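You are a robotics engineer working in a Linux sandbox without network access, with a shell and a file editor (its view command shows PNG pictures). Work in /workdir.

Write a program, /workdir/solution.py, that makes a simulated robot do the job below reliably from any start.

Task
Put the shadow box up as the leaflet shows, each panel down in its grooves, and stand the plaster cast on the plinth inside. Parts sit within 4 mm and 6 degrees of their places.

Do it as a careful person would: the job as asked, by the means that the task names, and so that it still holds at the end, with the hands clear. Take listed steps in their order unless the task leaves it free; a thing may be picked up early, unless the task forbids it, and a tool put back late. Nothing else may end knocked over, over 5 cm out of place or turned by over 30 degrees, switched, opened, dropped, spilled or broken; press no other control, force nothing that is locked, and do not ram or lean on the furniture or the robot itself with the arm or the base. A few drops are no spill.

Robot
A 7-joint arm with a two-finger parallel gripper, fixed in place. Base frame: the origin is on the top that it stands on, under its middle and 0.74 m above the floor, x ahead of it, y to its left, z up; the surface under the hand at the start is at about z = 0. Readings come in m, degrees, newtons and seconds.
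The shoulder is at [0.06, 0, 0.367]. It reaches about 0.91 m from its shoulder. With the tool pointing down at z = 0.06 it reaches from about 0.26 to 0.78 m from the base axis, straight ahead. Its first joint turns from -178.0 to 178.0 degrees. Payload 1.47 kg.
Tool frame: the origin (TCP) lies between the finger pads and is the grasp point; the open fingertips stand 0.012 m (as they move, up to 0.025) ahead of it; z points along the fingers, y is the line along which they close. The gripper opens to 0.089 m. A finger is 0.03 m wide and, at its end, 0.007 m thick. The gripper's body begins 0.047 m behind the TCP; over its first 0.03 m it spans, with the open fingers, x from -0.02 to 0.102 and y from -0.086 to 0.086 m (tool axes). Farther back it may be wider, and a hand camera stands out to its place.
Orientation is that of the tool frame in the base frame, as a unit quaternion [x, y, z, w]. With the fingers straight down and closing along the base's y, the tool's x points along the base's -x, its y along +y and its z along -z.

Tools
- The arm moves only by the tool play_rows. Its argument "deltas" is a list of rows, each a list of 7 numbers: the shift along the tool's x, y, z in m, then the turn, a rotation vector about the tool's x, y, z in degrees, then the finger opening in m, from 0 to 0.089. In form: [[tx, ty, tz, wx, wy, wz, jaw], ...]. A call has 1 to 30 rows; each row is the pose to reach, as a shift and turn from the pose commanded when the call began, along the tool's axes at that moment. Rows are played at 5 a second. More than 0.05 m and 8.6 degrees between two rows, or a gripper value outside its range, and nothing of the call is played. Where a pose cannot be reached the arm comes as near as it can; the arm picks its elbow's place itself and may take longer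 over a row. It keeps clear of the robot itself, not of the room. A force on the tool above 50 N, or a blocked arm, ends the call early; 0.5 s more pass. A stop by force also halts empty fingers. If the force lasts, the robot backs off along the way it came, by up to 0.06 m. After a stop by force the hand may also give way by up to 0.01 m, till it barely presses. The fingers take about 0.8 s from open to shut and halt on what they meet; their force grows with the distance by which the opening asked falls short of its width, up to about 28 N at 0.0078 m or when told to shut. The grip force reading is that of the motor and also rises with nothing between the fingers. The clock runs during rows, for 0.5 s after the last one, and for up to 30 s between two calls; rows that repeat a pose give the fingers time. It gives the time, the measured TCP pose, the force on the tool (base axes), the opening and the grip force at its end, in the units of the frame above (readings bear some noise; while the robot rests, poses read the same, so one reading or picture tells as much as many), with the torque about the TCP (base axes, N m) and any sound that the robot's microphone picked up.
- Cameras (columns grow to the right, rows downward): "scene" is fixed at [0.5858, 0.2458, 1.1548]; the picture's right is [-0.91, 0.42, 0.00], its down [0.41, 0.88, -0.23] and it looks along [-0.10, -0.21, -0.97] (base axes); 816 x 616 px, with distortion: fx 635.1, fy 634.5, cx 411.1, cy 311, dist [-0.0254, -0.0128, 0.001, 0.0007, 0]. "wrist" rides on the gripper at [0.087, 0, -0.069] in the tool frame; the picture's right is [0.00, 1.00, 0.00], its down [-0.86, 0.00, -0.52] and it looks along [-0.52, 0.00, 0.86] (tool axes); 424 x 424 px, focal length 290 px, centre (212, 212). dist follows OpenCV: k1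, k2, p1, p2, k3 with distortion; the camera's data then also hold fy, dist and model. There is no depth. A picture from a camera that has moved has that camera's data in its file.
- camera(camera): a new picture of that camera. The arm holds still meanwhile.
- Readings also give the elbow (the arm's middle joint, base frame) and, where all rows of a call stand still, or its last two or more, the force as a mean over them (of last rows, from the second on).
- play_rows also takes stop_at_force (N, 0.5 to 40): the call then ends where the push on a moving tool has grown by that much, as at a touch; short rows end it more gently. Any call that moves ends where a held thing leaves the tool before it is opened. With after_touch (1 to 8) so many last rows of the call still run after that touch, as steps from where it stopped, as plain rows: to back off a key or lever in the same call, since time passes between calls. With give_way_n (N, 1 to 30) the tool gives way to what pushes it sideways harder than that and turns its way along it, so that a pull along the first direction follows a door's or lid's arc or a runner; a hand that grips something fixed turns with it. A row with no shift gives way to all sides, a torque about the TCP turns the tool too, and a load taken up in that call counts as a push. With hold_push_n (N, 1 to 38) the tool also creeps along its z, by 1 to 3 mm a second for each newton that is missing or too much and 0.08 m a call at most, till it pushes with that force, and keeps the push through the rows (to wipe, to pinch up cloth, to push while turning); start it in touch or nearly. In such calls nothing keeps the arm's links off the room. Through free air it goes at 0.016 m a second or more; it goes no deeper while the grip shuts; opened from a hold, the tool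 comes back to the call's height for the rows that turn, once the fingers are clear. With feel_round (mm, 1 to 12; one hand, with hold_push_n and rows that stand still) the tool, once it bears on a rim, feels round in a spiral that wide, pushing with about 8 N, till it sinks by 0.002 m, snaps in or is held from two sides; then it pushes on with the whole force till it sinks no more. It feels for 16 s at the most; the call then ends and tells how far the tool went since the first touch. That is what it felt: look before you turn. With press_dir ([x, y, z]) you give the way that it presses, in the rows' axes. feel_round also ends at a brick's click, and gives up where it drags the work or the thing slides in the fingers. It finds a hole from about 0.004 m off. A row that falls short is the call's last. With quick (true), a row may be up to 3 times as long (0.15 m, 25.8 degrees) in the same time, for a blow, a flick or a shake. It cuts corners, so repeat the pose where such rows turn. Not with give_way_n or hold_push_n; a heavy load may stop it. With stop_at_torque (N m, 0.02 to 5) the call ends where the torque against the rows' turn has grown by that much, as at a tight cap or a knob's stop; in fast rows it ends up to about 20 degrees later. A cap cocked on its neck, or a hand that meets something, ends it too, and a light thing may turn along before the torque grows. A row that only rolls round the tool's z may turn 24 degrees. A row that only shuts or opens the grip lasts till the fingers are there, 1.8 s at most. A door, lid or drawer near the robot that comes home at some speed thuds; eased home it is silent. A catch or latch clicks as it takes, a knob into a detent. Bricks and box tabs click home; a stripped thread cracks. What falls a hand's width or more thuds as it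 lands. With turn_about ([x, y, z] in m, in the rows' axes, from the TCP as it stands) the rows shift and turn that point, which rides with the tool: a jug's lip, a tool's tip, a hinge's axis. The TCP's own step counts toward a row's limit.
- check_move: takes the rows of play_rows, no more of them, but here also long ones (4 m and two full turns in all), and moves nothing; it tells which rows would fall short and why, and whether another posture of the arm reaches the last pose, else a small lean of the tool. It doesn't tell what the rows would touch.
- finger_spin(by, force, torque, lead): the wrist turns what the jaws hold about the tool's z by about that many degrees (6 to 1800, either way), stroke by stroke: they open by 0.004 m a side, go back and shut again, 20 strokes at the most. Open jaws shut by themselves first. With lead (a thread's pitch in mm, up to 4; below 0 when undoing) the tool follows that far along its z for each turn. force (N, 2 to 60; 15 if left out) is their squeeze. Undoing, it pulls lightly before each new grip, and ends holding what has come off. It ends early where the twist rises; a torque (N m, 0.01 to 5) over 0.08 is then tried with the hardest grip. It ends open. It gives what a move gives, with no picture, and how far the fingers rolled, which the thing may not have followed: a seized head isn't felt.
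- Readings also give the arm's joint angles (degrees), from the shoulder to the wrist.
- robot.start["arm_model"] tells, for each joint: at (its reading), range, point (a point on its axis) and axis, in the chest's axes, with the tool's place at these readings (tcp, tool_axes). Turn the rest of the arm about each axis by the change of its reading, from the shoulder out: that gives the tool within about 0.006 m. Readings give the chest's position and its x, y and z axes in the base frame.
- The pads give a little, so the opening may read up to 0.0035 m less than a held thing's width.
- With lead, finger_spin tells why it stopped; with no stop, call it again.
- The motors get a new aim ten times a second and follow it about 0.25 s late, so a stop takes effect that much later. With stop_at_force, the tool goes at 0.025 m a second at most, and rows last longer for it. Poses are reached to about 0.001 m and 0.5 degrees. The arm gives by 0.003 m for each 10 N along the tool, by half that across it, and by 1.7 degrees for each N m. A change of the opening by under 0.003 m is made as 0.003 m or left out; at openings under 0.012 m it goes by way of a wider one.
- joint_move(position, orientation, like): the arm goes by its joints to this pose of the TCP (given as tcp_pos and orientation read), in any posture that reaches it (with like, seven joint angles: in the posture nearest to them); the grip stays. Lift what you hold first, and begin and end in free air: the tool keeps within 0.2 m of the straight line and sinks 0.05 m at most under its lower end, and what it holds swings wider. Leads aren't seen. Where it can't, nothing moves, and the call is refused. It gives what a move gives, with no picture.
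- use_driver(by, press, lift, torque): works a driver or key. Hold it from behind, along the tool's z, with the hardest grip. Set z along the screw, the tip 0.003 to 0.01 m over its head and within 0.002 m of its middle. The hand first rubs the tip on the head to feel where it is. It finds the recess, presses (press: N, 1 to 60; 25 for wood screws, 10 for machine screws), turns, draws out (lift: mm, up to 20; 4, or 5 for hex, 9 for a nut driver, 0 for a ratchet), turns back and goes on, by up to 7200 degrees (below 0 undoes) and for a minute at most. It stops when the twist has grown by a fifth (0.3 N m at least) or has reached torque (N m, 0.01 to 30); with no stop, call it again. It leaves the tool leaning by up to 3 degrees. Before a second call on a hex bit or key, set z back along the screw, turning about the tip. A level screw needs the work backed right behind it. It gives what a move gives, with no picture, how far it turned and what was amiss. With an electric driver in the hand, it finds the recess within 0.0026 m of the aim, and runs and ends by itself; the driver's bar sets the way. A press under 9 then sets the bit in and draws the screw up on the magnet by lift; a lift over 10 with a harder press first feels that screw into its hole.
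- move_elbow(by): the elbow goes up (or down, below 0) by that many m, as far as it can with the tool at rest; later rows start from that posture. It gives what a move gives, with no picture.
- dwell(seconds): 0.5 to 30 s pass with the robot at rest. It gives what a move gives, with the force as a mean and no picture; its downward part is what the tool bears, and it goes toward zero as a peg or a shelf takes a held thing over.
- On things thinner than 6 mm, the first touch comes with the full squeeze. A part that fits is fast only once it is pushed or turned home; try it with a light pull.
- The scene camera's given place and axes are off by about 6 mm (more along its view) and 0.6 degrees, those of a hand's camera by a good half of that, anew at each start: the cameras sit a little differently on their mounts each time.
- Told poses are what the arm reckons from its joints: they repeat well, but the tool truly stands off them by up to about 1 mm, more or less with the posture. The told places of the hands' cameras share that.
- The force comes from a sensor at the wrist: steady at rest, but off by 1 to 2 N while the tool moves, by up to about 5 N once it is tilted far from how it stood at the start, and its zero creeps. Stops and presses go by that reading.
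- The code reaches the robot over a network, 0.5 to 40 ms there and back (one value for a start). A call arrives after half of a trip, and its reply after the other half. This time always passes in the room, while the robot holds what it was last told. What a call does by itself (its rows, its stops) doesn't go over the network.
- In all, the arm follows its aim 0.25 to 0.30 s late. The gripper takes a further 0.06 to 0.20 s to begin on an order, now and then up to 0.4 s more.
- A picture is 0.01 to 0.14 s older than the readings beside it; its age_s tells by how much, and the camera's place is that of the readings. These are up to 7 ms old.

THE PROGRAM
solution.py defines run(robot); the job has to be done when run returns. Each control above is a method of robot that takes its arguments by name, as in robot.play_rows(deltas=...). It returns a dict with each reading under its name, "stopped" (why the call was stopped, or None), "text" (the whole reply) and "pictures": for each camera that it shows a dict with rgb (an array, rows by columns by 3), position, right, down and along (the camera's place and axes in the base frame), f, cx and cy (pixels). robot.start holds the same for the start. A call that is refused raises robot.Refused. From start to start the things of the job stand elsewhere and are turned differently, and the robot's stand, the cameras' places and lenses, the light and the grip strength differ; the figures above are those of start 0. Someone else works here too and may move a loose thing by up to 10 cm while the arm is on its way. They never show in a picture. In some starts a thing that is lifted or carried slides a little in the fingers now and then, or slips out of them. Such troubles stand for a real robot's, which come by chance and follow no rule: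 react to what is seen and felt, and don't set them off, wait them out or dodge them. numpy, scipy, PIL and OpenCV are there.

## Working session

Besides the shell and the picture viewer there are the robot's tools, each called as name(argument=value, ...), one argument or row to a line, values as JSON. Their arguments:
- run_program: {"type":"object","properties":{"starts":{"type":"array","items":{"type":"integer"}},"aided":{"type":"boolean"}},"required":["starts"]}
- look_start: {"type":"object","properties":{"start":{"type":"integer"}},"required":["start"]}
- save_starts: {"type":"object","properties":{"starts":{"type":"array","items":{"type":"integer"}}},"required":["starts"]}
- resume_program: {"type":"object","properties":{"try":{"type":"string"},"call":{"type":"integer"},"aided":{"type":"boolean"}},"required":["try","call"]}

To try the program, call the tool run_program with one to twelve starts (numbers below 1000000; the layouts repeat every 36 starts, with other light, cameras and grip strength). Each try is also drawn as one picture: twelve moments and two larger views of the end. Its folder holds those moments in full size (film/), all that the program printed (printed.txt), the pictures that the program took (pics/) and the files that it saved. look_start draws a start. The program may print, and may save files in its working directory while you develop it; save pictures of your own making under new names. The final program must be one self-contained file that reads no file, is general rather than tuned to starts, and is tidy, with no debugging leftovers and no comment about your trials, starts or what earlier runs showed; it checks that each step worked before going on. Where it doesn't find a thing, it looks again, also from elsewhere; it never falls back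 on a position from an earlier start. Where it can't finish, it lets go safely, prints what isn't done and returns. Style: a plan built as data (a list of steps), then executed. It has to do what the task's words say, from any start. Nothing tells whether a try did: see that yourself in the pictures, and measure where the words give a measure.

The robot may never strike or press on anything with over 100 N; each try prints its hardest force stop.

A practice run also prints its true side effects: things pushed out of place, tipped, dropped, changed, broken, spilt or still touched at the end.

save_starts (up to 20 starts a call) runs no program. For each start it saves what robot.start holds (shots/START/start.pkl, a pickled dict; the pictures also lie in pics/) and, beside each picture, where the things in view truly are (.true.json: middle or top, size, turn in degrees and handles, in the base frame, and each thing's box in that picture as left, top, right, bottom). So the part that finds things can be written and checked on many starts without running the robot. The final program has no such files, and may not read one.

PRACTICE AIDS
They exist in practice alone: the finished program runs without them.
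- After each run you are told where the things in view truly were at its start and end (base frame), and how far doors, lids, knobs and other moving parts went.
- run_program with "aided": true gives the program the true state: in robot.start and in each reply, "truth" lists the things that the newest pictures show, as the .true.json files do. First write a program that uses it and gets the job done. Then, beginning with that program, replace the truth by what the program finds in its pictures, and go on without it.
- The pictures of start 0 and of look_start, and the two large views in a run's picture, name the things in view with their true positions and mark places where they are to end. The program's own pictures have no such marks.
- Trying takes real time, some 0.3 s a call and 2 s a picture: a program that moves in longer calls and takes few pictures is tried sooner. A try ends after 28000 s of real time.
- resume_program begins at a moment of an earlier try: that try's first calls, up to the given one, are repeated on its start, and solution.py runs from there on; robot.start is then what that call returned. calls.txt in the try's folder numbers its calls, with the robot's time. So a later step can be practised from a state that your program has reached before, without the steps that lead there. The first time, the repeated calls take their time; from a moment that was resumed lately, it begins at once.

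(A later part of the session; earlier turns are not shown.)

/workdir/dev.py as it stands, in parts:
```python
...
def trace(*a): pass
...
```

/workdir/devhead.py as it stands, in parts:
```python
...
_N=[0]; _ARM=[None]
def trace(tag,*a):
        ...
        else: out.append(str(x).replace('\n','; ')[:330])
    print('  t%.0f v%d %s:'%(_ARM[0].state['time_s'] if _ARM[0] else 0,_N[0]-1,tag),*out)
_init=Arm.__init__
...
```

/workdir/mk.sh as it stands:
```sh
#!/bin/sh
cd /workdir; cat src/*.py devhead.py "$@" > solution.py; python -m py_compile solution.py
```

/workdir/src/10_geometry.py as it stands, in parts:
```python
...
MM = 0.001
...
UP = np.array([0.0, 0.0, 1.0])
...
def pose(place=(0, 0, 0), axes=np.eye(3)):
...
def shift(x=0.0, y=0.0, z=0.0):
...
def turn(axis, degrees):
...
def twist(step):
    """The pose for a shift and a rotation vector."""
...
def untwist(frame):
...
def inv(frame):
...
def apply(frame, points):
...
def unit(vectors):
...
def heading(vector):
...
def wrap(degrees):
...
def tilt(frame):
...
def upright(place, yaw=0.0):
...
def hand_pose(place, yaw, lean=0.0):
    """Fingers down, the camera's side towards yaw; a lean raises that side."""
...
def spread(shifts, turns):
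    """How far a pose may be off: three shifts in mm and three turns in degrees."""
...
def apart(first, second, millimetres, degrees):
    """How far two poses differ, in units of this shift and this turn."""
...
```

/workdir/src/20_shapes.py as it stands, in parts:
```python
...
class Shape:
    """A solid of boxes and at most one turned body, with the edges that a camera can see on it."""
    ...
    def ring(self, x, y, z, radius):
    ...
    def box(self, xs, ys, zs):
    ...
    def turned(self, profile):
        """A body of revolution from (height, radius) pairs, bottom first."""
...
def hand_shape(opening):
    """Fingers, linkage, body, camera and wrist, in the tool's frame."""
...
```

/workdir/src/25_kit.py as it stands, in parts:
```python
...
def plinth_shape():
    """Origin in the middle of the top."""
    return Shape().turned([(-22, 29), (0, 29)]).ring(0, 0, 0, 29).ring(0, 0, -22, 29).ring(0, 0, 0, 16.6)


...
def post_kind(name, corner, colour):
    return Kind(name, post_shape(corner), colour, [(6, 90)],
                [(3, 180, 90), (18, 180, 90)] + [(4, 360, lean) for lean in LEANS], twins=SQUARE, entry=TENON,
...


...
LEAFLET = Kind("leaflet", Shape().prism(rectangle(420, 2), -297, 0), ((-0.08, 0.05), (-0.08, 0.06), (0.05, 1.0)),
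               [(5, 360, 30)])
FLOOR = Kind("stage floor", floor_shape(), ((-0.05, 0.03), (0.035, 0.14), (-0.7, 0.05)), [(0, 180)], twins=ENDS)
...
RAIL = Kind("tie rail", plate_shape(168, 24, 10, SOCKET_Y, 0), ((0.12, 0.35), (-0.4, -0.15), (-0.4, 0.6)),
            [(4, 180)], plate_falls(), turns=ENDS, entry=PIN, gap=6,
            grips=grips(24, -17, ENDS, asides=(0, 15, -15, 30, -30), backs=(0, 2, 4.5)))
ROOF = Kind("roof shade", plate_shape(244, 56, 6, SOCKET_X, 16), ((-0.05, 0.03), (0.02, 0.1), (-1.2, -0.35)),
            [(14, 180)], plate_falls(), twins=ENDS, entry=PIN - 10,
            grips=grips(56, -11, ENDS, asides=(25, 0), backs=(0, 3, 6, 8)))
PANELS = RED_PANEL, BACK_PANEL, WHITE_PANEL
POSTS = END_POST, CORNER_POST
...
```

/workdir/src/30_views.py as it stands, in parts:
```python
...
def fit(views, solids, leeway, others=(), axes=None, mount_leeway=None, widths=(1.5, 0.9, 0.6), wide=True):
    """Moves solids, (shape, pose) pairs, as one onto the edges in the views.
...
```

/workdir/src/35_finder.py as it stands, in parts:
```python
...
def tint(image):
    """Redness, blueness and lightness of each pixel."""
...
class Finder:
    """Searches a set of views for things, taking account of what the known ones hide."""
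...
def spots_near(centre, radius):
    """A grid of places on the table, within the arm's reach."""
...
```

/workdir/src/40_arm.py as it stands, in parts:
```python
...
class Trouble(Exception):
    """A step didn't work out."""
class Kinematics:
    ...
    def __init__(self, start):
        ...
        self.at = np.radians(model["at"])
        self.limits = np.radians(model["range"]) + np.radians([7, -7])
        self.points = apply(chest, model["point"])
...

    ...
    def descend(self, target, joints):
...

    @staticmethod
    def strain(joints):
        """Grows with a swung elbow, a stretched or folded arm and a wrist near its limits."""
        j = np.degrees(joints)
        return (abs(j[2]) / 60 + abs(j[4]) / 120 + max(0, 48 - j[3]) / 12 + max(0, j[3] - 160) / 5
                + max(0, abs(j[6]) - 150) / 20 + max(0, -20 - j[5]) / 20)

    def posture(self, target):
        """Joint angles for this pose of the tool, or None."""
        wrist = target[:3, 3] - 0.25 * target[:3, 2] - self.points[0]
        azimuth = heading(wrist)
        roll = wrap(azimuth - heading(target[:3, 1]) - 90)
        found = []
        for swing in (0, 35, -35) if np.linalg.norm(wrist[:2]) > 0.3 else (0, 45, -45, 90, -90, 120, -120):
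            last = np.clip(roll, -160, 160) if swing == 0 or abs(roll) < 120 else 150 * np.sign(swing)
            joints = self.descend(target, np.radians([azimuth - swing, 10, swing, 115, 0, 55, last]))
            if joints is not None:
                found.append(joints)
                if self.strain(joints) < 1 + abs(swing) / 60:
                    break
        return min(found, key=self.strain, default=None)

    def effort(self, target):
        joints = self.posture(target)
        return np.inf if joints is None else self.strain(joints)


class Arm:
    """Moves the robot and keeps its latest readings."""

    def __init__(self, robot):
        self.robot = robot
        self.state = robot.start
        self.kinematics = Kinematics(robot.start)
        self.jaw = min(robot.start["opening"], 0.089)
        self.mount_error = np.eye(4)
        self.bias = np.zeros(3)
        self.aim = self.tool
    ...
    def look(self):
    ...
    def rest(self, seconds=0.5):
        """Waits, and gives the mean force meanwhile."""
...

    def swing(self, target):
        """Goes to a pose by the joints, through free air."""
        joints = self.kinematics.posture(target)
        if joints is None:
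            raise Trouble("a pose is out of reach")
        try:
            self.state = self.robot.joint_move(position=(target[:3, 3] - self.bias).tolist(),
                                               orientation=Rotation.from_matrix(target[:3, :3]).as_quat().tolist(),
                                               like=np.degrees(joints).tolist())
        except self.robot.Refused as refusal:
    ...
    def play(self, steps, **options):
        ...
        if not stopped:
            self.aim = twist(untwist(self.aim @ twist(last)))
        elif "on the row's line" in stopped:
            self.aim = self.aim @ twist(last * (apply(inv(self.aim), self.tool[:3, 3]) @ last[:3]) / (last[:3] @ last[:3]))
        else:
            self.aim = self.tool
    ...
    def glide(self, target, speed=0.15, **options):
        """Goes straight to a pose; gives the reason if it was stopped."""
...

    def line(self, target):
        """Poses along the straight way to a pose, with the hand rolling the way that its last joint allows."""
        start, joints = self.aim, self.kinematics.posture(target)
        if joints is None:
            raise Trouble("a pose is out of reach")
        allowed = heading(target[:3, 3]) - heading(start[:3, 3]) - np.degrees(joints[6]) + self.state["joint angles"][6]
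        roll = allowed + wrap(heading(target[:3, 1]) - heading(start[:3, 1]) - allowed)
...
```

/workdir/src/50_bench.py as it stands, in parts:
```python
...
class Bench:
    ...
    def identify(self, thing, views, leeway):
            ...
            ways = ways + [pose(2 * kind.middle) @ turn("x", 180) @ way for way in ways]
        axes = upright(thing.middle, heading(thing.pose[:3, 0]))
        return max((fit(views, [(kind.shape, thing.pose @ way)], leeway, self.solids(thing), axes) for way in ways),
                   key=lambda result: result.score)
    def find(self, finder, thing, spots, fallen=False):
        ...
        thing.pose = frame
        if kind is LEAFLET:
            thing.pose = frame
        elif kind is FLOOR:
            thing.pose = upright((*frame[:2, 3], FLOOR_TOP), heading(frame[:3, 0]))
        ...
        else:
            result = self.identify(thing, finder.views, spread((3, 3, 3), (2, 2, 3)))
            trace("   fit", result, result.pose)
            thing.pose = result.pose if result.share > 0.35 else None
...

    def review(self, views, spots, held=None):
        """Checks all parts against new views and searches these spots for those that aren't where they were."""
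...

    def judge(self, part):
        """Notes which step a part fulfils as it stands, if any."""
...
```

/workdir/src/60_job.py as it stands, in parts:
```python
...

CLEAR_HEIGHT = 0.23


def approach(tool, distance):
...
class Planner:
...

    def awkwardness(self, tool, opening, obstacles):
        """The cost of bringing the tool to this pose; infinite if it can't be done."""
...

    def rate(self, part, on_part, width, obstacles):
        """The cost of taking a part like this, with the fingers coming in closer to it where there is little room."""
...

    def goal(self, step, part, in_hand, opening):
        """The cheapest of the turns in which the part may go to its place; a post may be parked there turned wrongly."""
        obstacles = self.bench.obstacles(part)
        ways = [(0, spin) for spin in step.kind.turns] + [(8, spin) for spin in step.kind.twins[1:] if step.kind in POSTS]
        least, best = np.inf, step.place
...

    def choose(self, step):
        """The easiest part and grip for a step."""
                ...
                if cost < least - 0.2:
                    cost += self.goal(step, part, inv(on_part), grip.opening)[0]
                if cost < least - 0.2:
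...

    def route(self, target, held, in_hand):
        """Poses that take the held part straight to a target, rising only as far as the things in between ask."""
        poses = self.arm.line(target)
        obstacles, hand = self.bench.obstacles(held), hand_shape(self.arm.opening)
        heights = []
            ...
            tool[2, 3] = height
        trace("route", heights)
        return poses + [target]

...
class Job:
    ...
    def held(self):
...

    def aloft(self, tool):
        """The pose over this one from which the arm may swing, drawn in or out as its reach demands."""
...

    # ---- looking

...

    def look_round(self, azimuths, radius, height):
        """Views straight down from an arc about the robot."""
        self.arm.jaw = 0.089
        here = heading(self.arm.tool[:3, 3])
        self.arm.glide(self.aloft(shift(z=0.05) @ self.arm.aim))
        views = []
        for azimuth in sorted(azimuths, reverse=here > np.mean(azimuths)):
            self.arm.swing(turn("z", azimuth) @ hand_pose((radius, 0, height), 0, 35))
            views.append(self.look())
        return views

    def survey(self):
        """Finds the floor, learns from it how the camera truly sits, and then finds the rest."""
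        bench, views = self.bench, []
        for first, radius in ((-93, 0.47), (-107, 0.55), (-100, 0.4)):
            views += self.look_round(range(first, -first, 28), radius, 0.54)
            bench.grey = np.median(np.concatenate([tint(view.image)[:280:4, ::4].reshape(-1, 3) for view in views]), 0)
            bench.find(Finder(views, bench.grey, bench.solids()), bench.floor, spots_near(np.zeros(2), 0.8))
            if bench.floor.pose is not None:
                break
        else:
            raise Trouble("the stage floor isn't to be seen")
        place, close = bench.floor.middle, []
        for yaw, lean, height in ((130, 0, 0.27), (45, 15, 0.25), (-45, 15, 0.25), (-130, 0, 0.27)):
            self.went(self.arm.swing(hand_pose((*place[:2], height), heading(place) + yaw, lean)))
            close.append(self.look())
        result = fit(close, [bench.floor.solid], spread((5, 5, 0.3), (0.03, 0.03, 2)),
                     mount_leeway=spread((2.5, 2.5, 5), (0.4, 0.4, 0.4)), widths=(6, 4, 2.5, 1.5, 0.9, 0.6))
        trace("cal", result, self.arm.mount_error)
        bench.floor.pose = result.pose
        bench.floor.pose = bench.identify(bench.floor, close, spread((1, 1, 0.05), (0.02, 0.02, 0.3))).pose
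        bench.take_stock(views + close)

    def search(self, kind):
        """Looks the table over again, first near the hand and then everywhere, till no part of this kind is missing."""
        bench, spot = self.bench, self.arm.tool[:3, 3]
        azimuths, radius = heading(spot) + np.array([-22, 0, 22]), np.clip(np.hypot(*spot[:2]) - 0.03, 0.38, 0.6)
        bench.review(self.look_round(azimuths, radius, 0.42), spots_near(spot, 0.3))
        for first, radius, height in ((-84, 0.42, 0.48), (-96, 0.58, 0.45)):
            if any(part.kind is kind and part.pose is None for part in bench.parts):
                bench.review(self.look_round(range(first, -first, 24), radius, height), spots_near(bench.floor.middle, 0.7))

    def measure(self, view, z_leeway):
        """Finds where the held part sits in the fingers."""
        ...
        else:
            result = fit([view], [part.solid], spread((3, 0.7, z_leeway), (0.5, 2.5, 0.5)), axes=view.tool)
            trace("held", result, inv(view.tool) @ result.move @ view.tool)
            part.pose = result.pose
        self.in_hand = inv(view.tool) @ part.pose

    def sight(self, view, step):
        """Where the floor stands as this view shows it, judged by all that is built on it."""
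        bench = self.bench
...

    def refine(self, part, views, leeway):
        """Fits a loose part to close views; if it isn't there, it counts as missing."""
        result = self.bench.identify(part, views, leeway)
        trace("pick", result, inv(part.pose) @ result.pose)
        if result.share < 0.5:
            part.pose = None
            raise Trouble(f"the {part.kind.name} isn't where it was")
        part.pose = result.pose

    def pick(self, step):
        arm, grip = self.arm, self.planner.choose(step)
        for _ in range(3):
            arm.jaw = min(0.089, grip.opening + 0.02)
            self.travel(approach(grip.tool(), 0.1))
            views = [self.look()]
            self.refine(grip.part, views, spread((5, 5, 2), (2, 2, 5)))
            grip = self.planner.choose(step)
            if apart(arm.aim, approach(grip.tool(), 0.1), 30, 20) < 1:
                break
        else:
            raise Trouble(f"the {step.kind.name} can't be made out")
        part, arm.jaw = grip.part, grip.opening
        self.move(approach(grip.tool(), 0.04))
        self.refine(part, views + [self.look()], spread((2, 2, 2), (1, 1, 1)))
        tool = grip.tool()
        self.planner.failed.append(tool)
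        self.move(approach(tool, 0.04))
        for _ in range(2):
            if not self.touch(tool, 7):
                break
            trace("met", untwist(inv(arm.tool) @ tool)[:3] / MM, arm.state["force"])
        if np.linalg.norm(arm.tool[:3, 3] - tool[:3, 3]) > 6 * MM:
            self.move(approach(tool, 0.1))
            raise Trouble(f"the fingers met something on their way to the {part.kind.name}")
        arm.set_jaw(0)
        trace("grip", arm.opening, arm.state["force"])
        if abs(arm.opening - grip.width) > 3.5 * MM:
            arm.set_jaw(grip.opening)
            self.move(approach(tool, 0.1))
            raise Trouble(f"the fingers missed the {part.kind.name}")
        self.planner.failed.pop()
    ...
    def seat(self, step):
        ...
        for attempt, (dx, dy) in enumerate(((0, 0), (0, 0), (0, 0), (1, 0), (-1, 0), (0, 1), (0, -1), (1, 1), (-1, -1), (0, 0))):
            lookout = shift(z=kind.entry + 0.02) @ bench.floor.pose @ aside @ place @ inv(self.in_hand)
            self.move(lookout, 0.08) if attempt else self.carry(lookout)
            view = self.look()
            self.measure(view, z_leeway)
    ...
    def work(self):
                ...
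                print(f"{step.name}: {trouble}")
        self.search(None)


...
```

View /workdir/tmp/a.png

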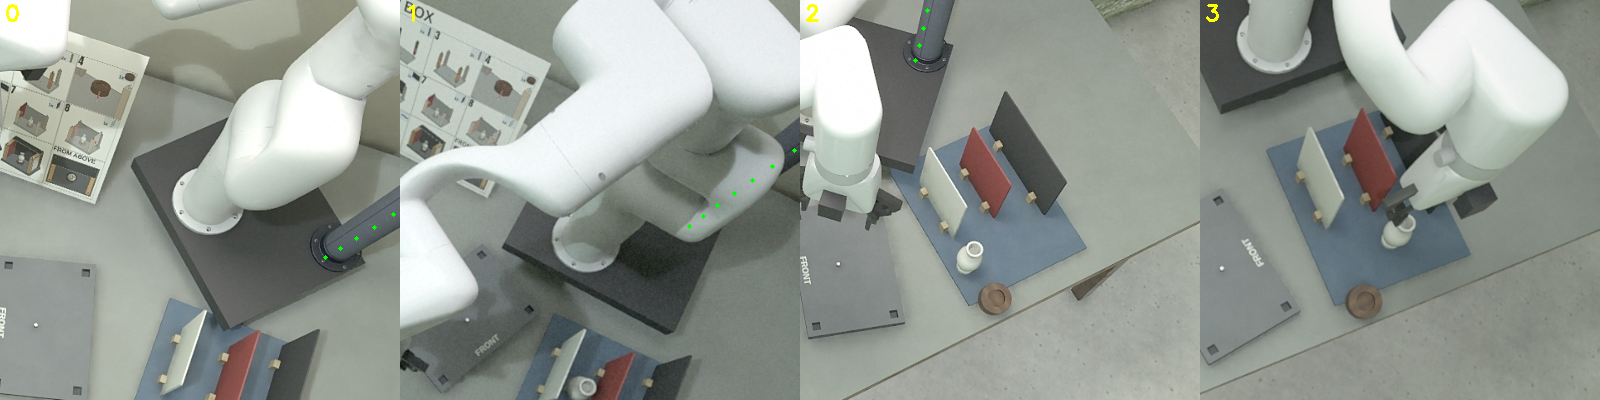

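```bash
cd /workdir; python - <<'EOF'
import re
def sub(f,a,b,cnt=1):
    s=open(f).read(); assert a in s,(f,a); open(f,'w').write(s.replace(a,b,cnt))
def between(f,a,b,new):
    s=open(f).read(); i=s.index(a); j=s.index(b,i); open(f,'w').write(s[:i]+new+s[j:])
A='src/40_arm.py'
sub(A,'self.limits = np.radians(model["range"]) + np.radians([7, -7])','self.limits = np.radians(model["range"]) + np.radians([4, -4])')
between(A,'    @staticmethod\n    def strain','class Arm:','''    @staticmethod
    def strain(joints):
        """Grows with a swung elbow, a stretched or folded arm and a wrist near its limits."""
        j = np.degrees(joints)
        return (abs(j[2]) / 60 + abs(j[4]) / 120 + max(0, 48 - j[3]) / 12 + max(0, j[3] - 163) / 5 + max(0, -45 - j[1]) / 10
                + max(0, abs(j[6]) - 150) / 15 + max(0, -75 - j[5]) / 10)

    def plan(self, *targets):
        """The strain and the first joint angles of the easiest posture that reaches all these poses in turn.

        Close to the base the wrist may have to be flipped, so that the hand hangs in under the forearm."""
        wrist = targets[0][:3, 3] - 0.25 * targets[0][:3, 2] - self.points[0]
        azimuth = heading(wrist)
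        roll = wrap(azimuth - heading(targets[0][:3, 1]) - 90)
        seeds = [(0, [azimuth, 10, 0, 115, 0, 55, np.clip(roll, -160, 160)])]
        seeds += [(0.8, [azimuth - swing, 10, swing, 115, 0, 55, roll if abs(roll) < 120 else 150 * np.sign(swing)])
                  for swing in (35, -35)]
        if min(np.hypot(*target[:2, 3]) for target in targets) < 0.36:
            seeds += [(2.5, [azimuth + 30 * side, -15, -30 * side, 140, 160 * side, -55, wrap(roll + 195 * side)]) for side in (1, -1)]
        best = np.inf, None
        for least, seed in seeds:
            postures = [np.radians(seed)]
            for target in targets:
                if best[0] > least and postures[-1] is not None:
                    postures.append(self.descend(target, postures[-1]))
            if len(postures) > 1 and postures[-1] is not None:
                best = min(best, (max(map(self.strain, postures[1:])), postures[1]), key=lambda way: way[0])
        return best

    def posture(self, *targets):
        joints = self.plan(*targets)[1]
        if joints is None:
            raise Trouble("a pose is out of reach")
        return np.degrees(joints)


''')
sub(A,'''    def swing(self, target):
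        """Goes to a pose by the joints, through free air."""
        joints = self.kinematics.posture(target)
        if joints is None:
            raise Trouble("a pose is out of reach")
''','''    def flips(self, *targets):
        """Whether the wrist has to be flipped over on the way to these poses."""
        return abs(self.kinematics.posture(*targets)[4] - self.state["joint angles"][4]) > 100

    def swing(self, target, *later):
        """Goes to a pose by the joints, through free air, in a posture that also reaches the later poses."""
        joints = self.kinematics.posture(target, *later)
''')
sub(A,'like=np.degrees(joints).tolist())','like=joints.tolist())')
sub(A,'''            self.aim = twist(untwist(self.aim @ twist(last)))
''','''            self.aim = twist(untwist(self.aim @ twist(last)))
            if apart(self.aim, self.tool, 8, 4) > 1:
                stopped, self.aim = "the arm fell short", self.tool
''')
sub(A,'''    def line(self, target):''','''    def line(self, target, *later):''')
sub(A,'''        start, joints = self.aim, self.kinematics.posture(target)
        if joints is None:
            raise Trouble("a pose is out of reach")
''','''        start, joints = self.aim, self.kinematics.posture(target, *later)
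''')
sub(A,'- np.degrees(joints[6]) +','- joints[6] +')
K='src/25_kit.py'
sub(K,'Shape().turned([(-22, 29), (0, 29)]).ring(0, 0, 0, 29).ring(0, 0, -22, 29).ring(0, 0, 0, 16.6)','Shape().turned([(-22, 28.7), (0, 28.7)]).ring(0, 0, 0, 28.3).ring(0, 0, -22, 28.7).ring(0, 0, 0, 16.3)')
sub(K,'asides=(0, 15, -15, 30, -30), backs=(0, 2, 4.5))','asides=(0, 15, -15, 30, -30, 45, -45, 60, -60), backs=(0, 2, 4))')
sub(K,'[(6, 90)],','[(7, 90)],')
B='src/50_bench.py'
sub(B,'''        axes = upright(thing.middle, heading(thing.pose[:3, 0]))
''','''        if kind in PANELS and tilt(thing.pose) < 5:
            leeway = leeway * [1, 1, 0.05, 0.5, 0.1, 1]
        axes = upright(thing.middle, heading(thing.pose[:3, 0]))
''')
sub(B,'''        if kind is LEAFLET:
            thing.pose = frame
        elif kind is FLOOR:''','''        if kind in PANELS and not fallen:
            thing.pose = upright((*frame[:2, 3], kind.rests[0][0][2, 3]), heading(frame[:3, 0]))
        if kind is FLOOR:''')
sub(B,'''        else:
            result = self.identify(thing, finder.views, spread((3, 3, 3), (2, 2, 3)))''','''        elif kind is not LEAFLET:
            result = self.identify(thing, finder.views, spread((3, 3, 3), (3, 2, 3)))''')
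between(B,'    def review(','    def judge(','''    def review(self, views, spots):
        """Checks the parts that may have moved against new views, and searches these spots for all that are missing."""
        for part in self.parts:
            if part.pose is not None and not (part.step and part.kind in (*POSTS, *PANELS)):
                result = fit(views, [part.solid], spread((2, 2, 1), (0.5, 0.5, 1)), self.solids(part))
                trace("review", part.kind.name, result, inv(part.pose) @ result.pose)
                if result.sought > 40 and result.share < 0.35:
                    part.pose = part.step = None
        finder = Finder(views, self.grey, self.solids())
        for part in self.parts:
            if part.pose is None:
                self.find(finder, part, spots, fallen=True)
                self.judge(part)

''')
J='src/60_job.py'
between(J,'    def awkwardness(','    def rate(','''    def awkwardness(self, tool, opening, obstacles, rise=0.1):
        """The cost of bringing the tool to this pose; infinite if it can't be done."""
        hand = hand_shape(opening)
        corners = np.array([corner for box in hand.boxes for corner in itertools.product(*box.T)])
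        if apply(tool, corners)[:, 2].min() < 0.5 * MM:
            return np.inf
        obstacles = obstacles[np.linalg.norm(obstacles[:, :2] - tool[:2, 3], axis=1) < 0.3]
        least = room([(hand, approach(tool, back)) for back in (0, 0.015, 0.03, 0.05, 0.075, 0.1)], obstacles)
        if least < 0.5 * MM:
            return np.inf
        return self.arm.kinematics.plan(approach(tool, rise), tool)[0] + 3 * max(0, 1 - least / 0.012) ** 2

''')
between(J,'    def goal(','    def choose(','''    def goal(self, step, part, in_hand, opening, known=None):
        """The cheapest of the turns in which the part may go to its place; a post may be parked there turned wrongly."""
        obstacles, known = self.bench.obstacles(part), {} if known is None else known
        ways = [(0, spin) for spin in step.kind.turns] + [(8, spin) for spin in step.kind.twins[1:] if step.kind in POSTS]
        least, best = np.inf, step.place
        for cost, spin in ways:
            if cost < least - 0.2:
                tool = self.bench.floor.pose @ step.place @ spin @ inv(in_hand)
                key = opening, *np.round(tool, 4).flat
                if key not in known:
                    known[key] = self.awkwardness(tool, opening, obstacles, max(0.1, step.kind.entry + 0.035))
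                if cost + known[key] < least:
                    least, best = cost + known[key], step.place @ spin
        return least, best

''')
sub(J,'''            obstacles = self.bench.obstacles(part)
            for on_part''','''            obstacles, known = self.bench.obstacles(part), {}
            for on_part''')
sub(J,'inv(on_part), grip.opening)[0]','inv(on_part), grip.opening, known)[0]')
sub(J,'''    def route(self, target, held, in_hand):
        """Poses that take the held part straight to a target, rising only as far as the things in between ask."""
        poses = self.arm.line(target)
''','''    def route(self, poses, held, in_hand):
        """Raises the poses of a straight way for the held part as far as the things in between ask."""
        target = poses[-1].copy()
''')
sub(J,'        trace("route", heights)\n','')
between(J,'    def aloft(','    # ---- looking','''    def aloft(self, tool, extra=0.0):
        """The pose over this one from which the arm may swing, drawn in or out as its reach demands."""
        lowest = apply(tool @ self.in_hand, self.held.kind.skin)[:, 2].min() if self.held else np.inf
        rise = max(0, CLEAR_HEIGHT + extra - min(lowest, tool[2, 3] - 0.04)) * UP
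        outward = unit(tool[:3, 3] * [1, 1, 0])
        _, pull = min((self.arm.kinematics.plan(pose(rise + pull * outward) @ tool, tool)[0] + 25 * abs(pull), abs(pull), pull)
                      for pull in (0, -0.03, 0.03, -0.06, 0.06, -0.09, 0.1))[1:]
        return pose(rise + pull * outward) @ tool

    def travel(self, target, *later):
        """Up, across by the joints and down to a pose, in a posture that also reaches the later poses."""
        extra = 0.05 * self.arm.flips(target, *later)
        start, end = self.aloft(self.arm.aim, extra), self.aloft(target, extra)
        if start[2, 3] > self.arm.aim[2, 3] + 0.01:
            self.move(start)
        self.went(self.arm.swing(end, target, *later))
        if not np.allclose(end, target):
            self.move(target)

    def carry(self, target, *later):
        """Takes the held part to a pose by the straight way, or else by the joints."""
        if not self.arm.flips(target, *later):
            stopped = self.arm.follow(self.planner.route(self.arm.line(target, *later), self.held, self.in_hand))
            self.check_hold()
            if not stopped:
                return
            trace("SHORT", self.arm.state["text"])
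        self.travel(target, *later)

''')
between(J,'    def look_round(','    def measure(','''    def look_round(self, azimuths, radius, height):
        """Views straight down from an arc about the robot."""
        self.arm.jaw = 0.089
        here = heading(self.arm.tool[:3, 3])
        self.arm.glide(self.aloft(shift(z=0.05) @ self.arm.aim))
        views = []
        for azimuth in sorted(azimuths, reverse=here > np.mean(azimuths)):
            self.went(self.arm.swing(turn("z", azimuth) @ hand_pose((radius, 0, height), 0, 35)))
            views.append(self.look())
        return views

    def survey(self):
        """Finds the floor, learns from it how the camera truly sits, and then finds the rest."""
        bench, views = self.bench, []
        for azimuths, radius, height in (((-25, 0, 25), 0.42, 0.54), ((-50, -15, 15, 50), 0.38, 0.48)):
            views += self.look_round(azimuths, radius, height)
            bench.grey = np.median(np.concatenate([tint(view.image)[:280:4, ::4].reshape(-1, 3) for view in views]), 0)
            bench.find(Finder(views, bench.grey, bench.solids()), bench.floor, spots_near(np.zeros(2), 0.8))
            if bench.floor.pose is not None:
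                break
        else:
            raise Trouble("the stage floor isn't to be seen")
        place, close = bench.floor.middle, []
        for yaw, lean, height in ((130, 0, 0.27), (45, 15, 0.25), (-45, 15, 0.25), (-130, 0, 0.27)):
            self.went(self.arm.swing(hand_pose((*place[:2], height), heading(place) + yaw, lean)))
            close.append(self.look())
        result = fit(close, [bench.floor.solid], spread((5, 5, 0.3), (0.03, 0.03, 2)),
                     mount_leeway=spread((2.5, 2.5, 5), (0.4, 0.4, 0.4)), widths=(6, 4, 2.5, 1.5, 0.9, 0.6))
        trace("cal", result, self.arm.mount_error)
        bench.floor.pose = result.pose
        bench.floor.pose = bench.identify(bench.floor, close, spread((1, 1, 0.05), (0.02, 0.02, 0.3))).pose
        views = self.look_round(heading(place) + np.linspace(*SWEEP, 6), 0.47, 0.54)
        bench.grey = np.median(np.concatenate([tint(view.image)[:280:4, ::4].reshape(-1, 3) for view in views]), 0)
        bench.take_stock(views + close)

    def search(self, kind):
        """Looks the table over again, first near the hand and then everywhere, till no part of this kind is missing."""
        bench, spot = self.bench, self.arm.tool[:3, 3]
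        sweep = heading(bench.floor.middle) + np.array(SWEEP)
        azimuths = np.clip(heading(spot), *sweep + [20, -20]) + np.array([-20, 0, 20])
        bench.review(self.look_round(azimuths, np.clip(np.hypot(*spot[:2]) - 0.03, 0.38, 0.6), 0.42), spots_near(spot, 0.3))
        for count, radius, height in ((7, 0.4, 0.48), (8, 0.56, 0.45)):
            if any(part.kind is kind and part.pose is None for part in bench.parts):
                bench.review(self.look_round(np.linspace(*sweep, count), radius, height), spots_near(bench.floor.middle, 0.7))

''')
sub(J,'CLEAR_HEIGHT = 0.23\n','CLEAR_HEIGHT = 0.23\nSWEEP = -54, 80\n')
between(J,'    def refine(','        arm.set_jaw(0)','''    def refine(self, part, views, leeway):
        """Fits a loose part to close views; if it isn't there, it counts as missing."""
        result = self.bench.identify(part, views, leeway)
        trace("pick", result, inv(part.pose) @ result.pose)
        if result.share < 0.42:
            part.pose = None
            raise Trouble(f"the {part.kind.name} isn't where it was")
        part.pose = result.pose

    def confirm(self, part, view):
        """Checks with a new view that a part still lies where it was just seen."""
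        axes = upright(part.middle, heading(part.pose[:3, 0]))
        result = fit([view], [part.solid], spread((5, 5, 0.3), (0.3, 0.3, 1.5)), self.bench.solids(part), axes)
        trace("still", result, inv(part.pose) @ result.pose)
        if result.share < 0.4 or np.linalg.norm(apply(result.move, part.middle) - part.middle) > 5 * MM:
            part.pose = None
            self.move(approach(self.arm.aim, 0.05))
            raise Trouble(f"the {part.kind.name} has been moved")

    def close_in(self, step):
        """Brings the hand over the part for a step and has a close look; gives the grip and that view."""
        grip = self.planner.choose(step)
        for _ in range(4):
            self.arm.jaw = min(0.089, grip.opening + 0.02)
            self.travel(approach(grip.tool(), 0.1), grip.tool())
            part, before, view = grip.part, grip.part.pose, self.look()
            self.refine(part, [view], spread((5, 5, 2), (2, 2, 5)))
            cost, grip = self.planner.rate(part, grip.on_part, grip.width, self.bench.obstacles(part))
            if apart(before, part.pose, 15, 15) > 1 or not np.isfinite(cost):
                grip = self.planner.choose(step)
            if grip.part is part and apart(self.arm.aim, approach(grip.tool(), 0.1), 30, 20) < 1:
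                return grip, view
        raise Trouble(f"the {step.kind.name} can't be made out")

    def pick(self, step):
        grip, first = self.close_in(step)
        arm, part = self.arm, grip.part
        arm.jaw = grip.opening
        self.move(approach(grip.tool(), 0.04))
        second = self.look()
        self.confirm(part, second)
        self.refine(part, [first, second], spread((2, 2, 2), (1, 1, 1)))
        tool = grip.tool()
        self.planner.failed.append(tool)
        self.move(approach(tool, 0.04))
        if self.touch(tool, 7) and np.linalg.norm(arm.tool[:3, 3] - tool[:3, 3]) > 4 * MM:
            trace("met", untwist(inv(arm.tool) @ tool)[:3] / MM, arm.state["force"])
            self.move(approach(tool, 0.1))
            raise Trouble(f"the fingers met something on their way to the {part.kind.name}")
        if part.kind in (RAIL, ROOF):
            self.confirm(part, self.look())
''')
sub(J,'''            lookout = shift(z=kind.entry + 0.02) @ bench.floor.pose @ aside @ place @ inv(self.in_hand)
            self.move(lookout, 0.08) if attempt else self.carry(lookout)
''','''            home = bench.floor.pose @ place @ inv(self.in_hand)
            lookout = shift(z=kind.entry + 0.02) @ bench.floor.pose @ aside @ place @ inv(self.in_hand)
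            self.move(lookout, 0.08) if attempt else self.carry(lookout, home)
''')
sub(J,'''            result = fit([view], [part.solid], spread((3, 0.7, z_leeway), (0.5, 2.5, 0.5)), axes=view.tool)
            trace("held", result, inv(view.tool) @ result.move @ view.tool)
''','''            result = fit([view], [part.solid], spread((3, 0.7, z_leeway), (0.5, 2.5, 0.5)), axes=view.tool)
            trace("held", result, inv(view.tool) @ result.move @ view.tool)
            if result.share < 0.55:
                wider = fit([view], [part.solid], spread((8, 0.7, 8), (0.5, 8, 0.5)), axes=view.tool)
                trace("wider", wider, inv(view.tool) @ wider.move @ view.tool)
                result = wider if wider.share > result.share + 0.1 else result
''')
sub(J,'''        self.search(None)
''','''        self.search(None)
''')
EOF
./mk.sh; export OMP_NUM_THREADS=1 OPENBLAS_NUM_THREADS=1; (timeout 500 python -u t4.py 24 10 30 19 22 16 1 14 | tail -n +2) & (timeout 500 python -u t4.py 0 8 33 34 17 6 9 13| tail -n +2); wait
```

```text
0 2.2 1.9 0.0 0.7 0.6 0.0 0.0 0.2 1.0 0.0 0.0 0.0 5s
8 0.0 0.7 0.0 0.0 0.6 2.1 0.0 0.8 1.8 0.5 0.0 0.0 4s
33 0.7 3.0 0.0 1.2 3.1 3.8 0.0 0.7 1.3 0.0 0.7 0.0 9s
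34 2.4 1.6 0.0 0.3 0.6 2.1 0.3 1.3 0.8 1.2 0.9 0.0 6s
17 2.2 2.4 0.0 0.8 0.6 XX 0.0 1.1 0.6 0.7 4.7n 0.0 4s
6 1.9 0.6 0.0 0.6 0.8 0.0 0.0 1.7 1.3 0.5 0.0 0.0 4s
9 2.1 0.0 0.0 0.0 0.6 0.0 0.0 1.7 1.4 1.2 0.6 0.0 3s
13 0.0 1.2 0.0 0.7 0.6 0.3 0.0 0.0 0.7 1.1 0.0 0.0 3s
24 0.0 2.1 0.0 2.1 2.7 5.8 0.0 0.9 4.3 1.3 3.1 0.0 13s
10 2.2 0.0 2.2 0.0 0.7 0.0 0.0 2.5 0.2 2.5 0.0 0.0 5s
30 0.0 1.0 0.0 2.0 1.0 0.6 0.0 0.0 2.9 0.0 2.2 0.0 4s
19 2.3 0.0 0.9 0.0 0.6 0.0 0.0 3.0 1.1 2.1 3.4n 0.0 5s
22 0.0 1.0 0.0 2.5 0.6 0.2 0.1 0.0 3.7 0.1 2.1 0.0 2s
16 2.2 0.0 0.6 0.0 0.6 0.4 0.0 2.2 1.0 2.0 1.6 0.0 4s
1 0.0 1.3 0.0 0.7 0.6 0.0 0.0 0.0 0.0 0.0 4.7n 0.0 4s
14 0.0 1.1 1.3 0.5 0.6 0.0 0.0 0.0 1.0 0.0 4.7n 1.8 4s
```

```bash
cd /workdir; python - <<'EOF'
s=open('devhead.py').read()
s=s.replace("""    print('  t%.0f v%d %s:'%(_ARM[0].state['time_s'] if _ARM[0] else 0,_N[0]-1,tag),*out)""","""    with open('trace.txt','a') as f: _print('  t%.0f v%d %s:'%(_ARM[0].state['time_s'] if _ARM[0] else 0,_N[0]-1,tag),*out,file=f)
import builtins; _print=builtins.print
def print(*a):
    with open('trace.txt','a') as f: _print(*a,file=f)
    if a[0]!='==': _print(*a)""")
open('devhead.py','w').write(s)
EOF
./mk.sh; head -5 runs/015_start24/calls.txt; ls runs/015_start24
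```

```text
1 1.8 s play_rows
2 7.2 s joint_move
3 12.1 s joint_move
4 13.0 s joint_move
5 15.1 s play_rows
calls.txt
film
film.png
pics
printed.txt
solution.py
```

run_program(
  starts=[72,96,46,42],
  aided=true,
)

```text
start 72: the program ran to its end; ended at 81 s after 42 calls; force stops 0; side effects: stage post1 is still touched; picture: runs/016_start72/film.png
truly, at the start (base frame, m): stage floor middle [0.412, 0.066, 0.014], turned 59.0 degrees; corner post middle [0.797, -0.126, 0.099], turned 136.0 degrees; corner post middle [0.707, -0.219, 0.099], turned 136.0 degrees; end post middle [0.752, -0.173, 0.099], turned 136.0 degrees; end post middle [0.661, -0.265, 0.099], turned 136.0 degrees; back panel middle [0.104, 0.353, 0.083], turned -137.0 degrees; side panel middle [0.166, 0.287, 0.083], turned -137.0 degrees; side panel middle [0.227, 0.221, 0.083], turned -137.0 degrees; tie rail middle [0.7, -0.138, 0.011], turned 46.0 degrees; tie rail middle [0.643, -0.115, 0.011], turned -134.0 degrees; roof shade middle [0.575, -0.076, 0.017], turned -134.0 degrees; turning plinth middle [0.35, 0.37, 0.017], turned 143.0 degrees; plaster cast middle [0.222, 0.497, 0.052], turned 5.0 degrees; parts board middle [0.193, 0.316, 0.014], turned 133.0 degrees
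truly, at the end (base frame, m): stage floor middle [0.412, 0.066, 0.014], turned 59.0 degrees; corner post middle [0.797, -0.126, 0.099], turned 136.0 degrees; corner post middle [0.677, -0.211, 0.372], turned 136.0 degrees; end post middle [0.752, -0.173, 0.099], turned 136.0 degrees; end post middle [0.661, -0.265, 0.099], turned 136.0 degrees; back panel middle [0.104, 0.353, 0.083], turned -137.0 degrees; side panel middle [0.166, 0.287, 0.083], turned -137.0 degrees; side panel middle [0.227, 0.221, 0.083], turned -137.0 degrees; tie rail middle [0.7, -0.138, 0.011], turned 46.0 degrees; tie rail middle [0.643, -0.115, 0.011], turned -134.0 degrees; roof shade middle [0.575, -0.076, 0.017], turned -134.0 degrees; turning plinth middle [0.35, 0.37, 0.017], turned 143.0 degrees; plaster cast middle [0.222, 0.497, 0.052], turned 5.0 degrees; parts board middle [0.639, -0.139, 0.011], turned 136.0 degrees
back left post: a move was refused (it found no way there; nothing moved)
back left post: a move was refused (it found no way there; nothing moved)
back left post: a move was refused (it found no way there; nothing moved)
back left post: a move was refused (it found no way there; nothing moved)
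stopped: the back left post couldn't be fitted
not done: back left post
not done: back right post
not done: front left post
not done: front right post
not done: plinth
not done: plaster cast
not done: back panel
not done: red panel
not done: white panel
not done: left tie rail
not done: right tie rail
not done: roof shade

start 96: the program ran to its end; ended at 19 s after 14 calls; force stops 0; side effects: none; picture: runs/016_start96/film.png
truly, at the start (base frame, m): stage floor middle [0.279, -0.132, 0.014], turned 158.0 degrees; corner post middle [0.422, -0.566, 0.099], turned 93.0 degrees; corner post middle [0.292, -0.573, 0.099], turned 93.0 degrees; end post middle [0.357, -0.569, 0.099], turned 93.0 degrees; end post middle [0.227, -0.576, 0.099], turned 93.0 degrees; back panel middle [0.284, 0.248, 0.083], turned -177.0 degrees; side panel middle [0.289, 0.158, 0.083], turned -177.0 degrees; side panel middle [0.294, 0.068, 0.083], turned -177.0 degrees; tie rail middle [0.335, -0.519, 0.011], turned 0.0 degrees; tie rail middle [0.362, -0.438, 0.011], turned -1.0 degrees; roof shade middle [0.292, -0.378, 0.017], turned -177.0 degrees; turning plinth middle [0.427, 0.077, 0.017], turned 11.0 degrees; plaster cast middle [0.303, 0.122, 0.052], turned 6.0 degrees; parts board middle [0.297, -0.468, 0.011], turned 93.0 degrees; leaflet middle [-0.065, -0.415, 0.133], turned 90.0 degrees
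truly, at the end (base frame, m): stage floor middle [0.279, -0.132, 0.014], turned 158.0 degrees; corner post middle [0.422, -0.566, 0.099], turned 93.0 degrees; corner post middle [0.292, -0.573, 0.099], turned 93.0 degrees; end post middle [0.357, -0.569, 0.099], turned 93.0 degrees; end post middle [0.227, -0.576, 0.099], turned 93.0 degrees; back panel middle [0.284, 0.248, 0.083], turned -177.0 degrees; side panel middle [0.289, 0.158, 0.083], turned -177.0 degrees; side panel middle [0.294, 0.068, 0.083], turned -177.0 degrees; tie rail middle [0.335, -0.519, 0.011], turned 0.0 degrees; tie rail middle [0.362, -0.438, 0.011], turned -1.0 degrees; roof shade middle [0.292, -0.378, 0.017], turned -177.0 degrees; turning plinth middle [0.427, 0.077, 0.017], turned 11.0 degrees; plaster cast middle [0.303, 0.122, 0.052], turned 6.0 degrees; parts board middle [0.329, 0.162, 0.014], turned 93.0 degrees; parts board middle [0.297, -0.468, 0.011], turned 93.0 degrees
stopped: a move was refused (it found no way there; nothing moved)
not done: back left post
not done: back right post
not done: front left post
not done: front right post
not done: plinth
not done: plaster cast
not done: back panel
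not done: red panel
not done: white panel
not done: left tie rail
not done: right tie rail
not done: roof shade

start 46: the program ran to its end; ended at 82 s after 42 calls; force stops 0; side effects: stage post0 is still touched; picture: runs/016_start46/film.png
truly, at the start (base frame, m): stage floor middle [0.331, 0.145, 0.014], turned 28.0 degrees; corner post middle [0.709, -0.044, 0.099], turned 146.0 degrees; corner post middle [0.636, -0.151, 0.099], turned 146.0 degrees; end post middle [0.673, -0.098, 0.099], turned 146.0 degrees; end post middle [0.599, -0.205, 0.099], turned 146.0 degrees; back panel middle [0.04, 0.405, 0.083], turned -135.0 degrees; side panel middle [0.104, 0.341, 0.083], turned -135.0 degrees; side panel middle [0.168, 0.278, 0.083], turned -135.0 degrees; tie rail middle [0.638, -0.027, 0.011], turned -131.0 degrees; tie rail middle [0.555, -0.06, 0.011], turned -124.0 degrees; roof shade middle [0.481, -0.034, 0.017], turned -124.0 degrees; turning plinth middle [0.308, 0.429, 0.015], turned -128.0 degrees; plaster cast middle [0.26, 0.361, 0.052], turned 127.0 degrees; parts board middle [0.556, -0.085, 0.011], turned 146.0 degrees; leaflet middle [0.238, -0.278, 0.133], turned 117.0 degrees
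truly, at the end (base frame, m): stage floor middle [0.331, 0.145, 0.014], turned 28.0 degrees; corner post middle [0.649, -0.04, 0.374], turned 146.0 degrees; corner post middle [0.636, -0.151, 0.099], turned 146.0 degrees; end post middle [0.673, -0.098, 0.099], turned 146.0 degrees; end post middle [0.599, -0.205, 0.099], turned 146.0 degrees; back panel middle [0.04, 0.405, 0.083], turned -135.0 degrees; side panel middle [0.104, 0.341, 0.083], turned -135.0 degrees; side panel middle [0.168, 0.278, 0.083], turned -135.0 degrees; tie rail middle [0.638, -0.027, 0.011], turned -131.0 degrees; tie rail middle [0.555, -0.06, 0.011], turned -124.0 degrees; roof shade middle [0.481, -0.034, 0.017], turned -124.0 degrees; turning plinth middle [0.308, 0.429, 0.015], turned -128.0 degrees; plaster cast middle [0.26, 0.361, 0.052], turned 127.0 degrees; parts board middle [0.556, -0.085, 0.011], turned 146.0 degrees
back left post: a move was refused (it found no way there; nothing moved)
back left post: a move was refused (it found no way there; nothing moved)
back left post: a move was refused (it found no way there; nothing moved)
back left post: a move was refused (it found no way there; nothing moved)
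stopped: the back left post couldn't be fitted
not done: back left post
not done: back right post
not done: front left post
not done: front right post
not done: plinth
not done: plaster cast
not done: back panel
not done: red panel
not done: white panel
not done: left tie rail
not done: right tie rail
not done: roof shade

start 42: the program ran to its end; ended at 439 s after 274 calls; force stops 0; side effects: none; picture: runs/016_start42/film.png
truly, at the start (base frame, m): stage floor middle [0.368, -0.227, 0.014], turned -23.0 degrees; corner post middle [0.492, -0.634, 0.099], turned 90.0 degrees; corner post middle [0.362, -0.634, 0.099], turned 90.0 degrees; end post middle [0.427, -0.634, 0.099], turned 90.0 degrees; end post middle [0.297, -0.633, 0.099], turned 90.0 degrees; back panel middle [0.33, 0.151, 0.083], turned 179.0 degrees; side panel middle [0.329, 0.061, 0.083], turned 179.0 degrees; side panel middle [0.328, -0.029, 0.083], turned 179.0 degrees; tie rail middle [0.363, -0.573, 0.011], turned 165.0 degrees; tie rail middle [0.392, -0.516, 0.011], turned 180.0 degrees; roof shade middle [0.373, -0.44, 0.017], turned 180.0 degrees; turning plinth middle [0.456, -0.029, 0.017], turned -143.0 degrees; plaster cast middle [0.501, 0.117, 0.052], turned -31.0 degrees; parts board middle [0.369, 0.063, 0.014], turned 89.0 degrees; parts board middle [0.372, -0.53, 0.011], turned 90.0 degrees
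truly, at the end (base frame, m): stage floor middle [0.368, -0.227, 0.014], turned -23.0 degrees; corner post middle [0.295, -0.118, 0.096], turned -23.0 degrees; corner post middle [0.497, -0.204, 0.096], turned -114.0 degrees; end post middle [0.441, -0.337, 0.096], turned 157.0 degrees; end post middle [0.238, -0.251, 0.096], turned 156.0 degrees; back panel middle [0.396, -0.161, 0.093], turned 157.0 degrees; side panel middle [0.267, -0.185, 0.093], turned 67.0 degrees; side panel middle [0.469, -0.271, 0.093], turned -113.0 degrees; tie rail middle [0.266, -0.184, 0.173], turned 67.0 degrees; tie rail middle [0.469, -0.27, 0.173], turned 67.0 degrees; roof shade middle [0.39, -0.176, 0.181], turned -23.0 degrees; turning plinth middle [0.363, -0.238, 0.029], turned -121.0 degrees; plaster cast middle [0.363, -0.238, 0.08], turned -55.0 degrees; parts board middle [0.369, 0.063, 0.014], turned 89.0 degrees
```

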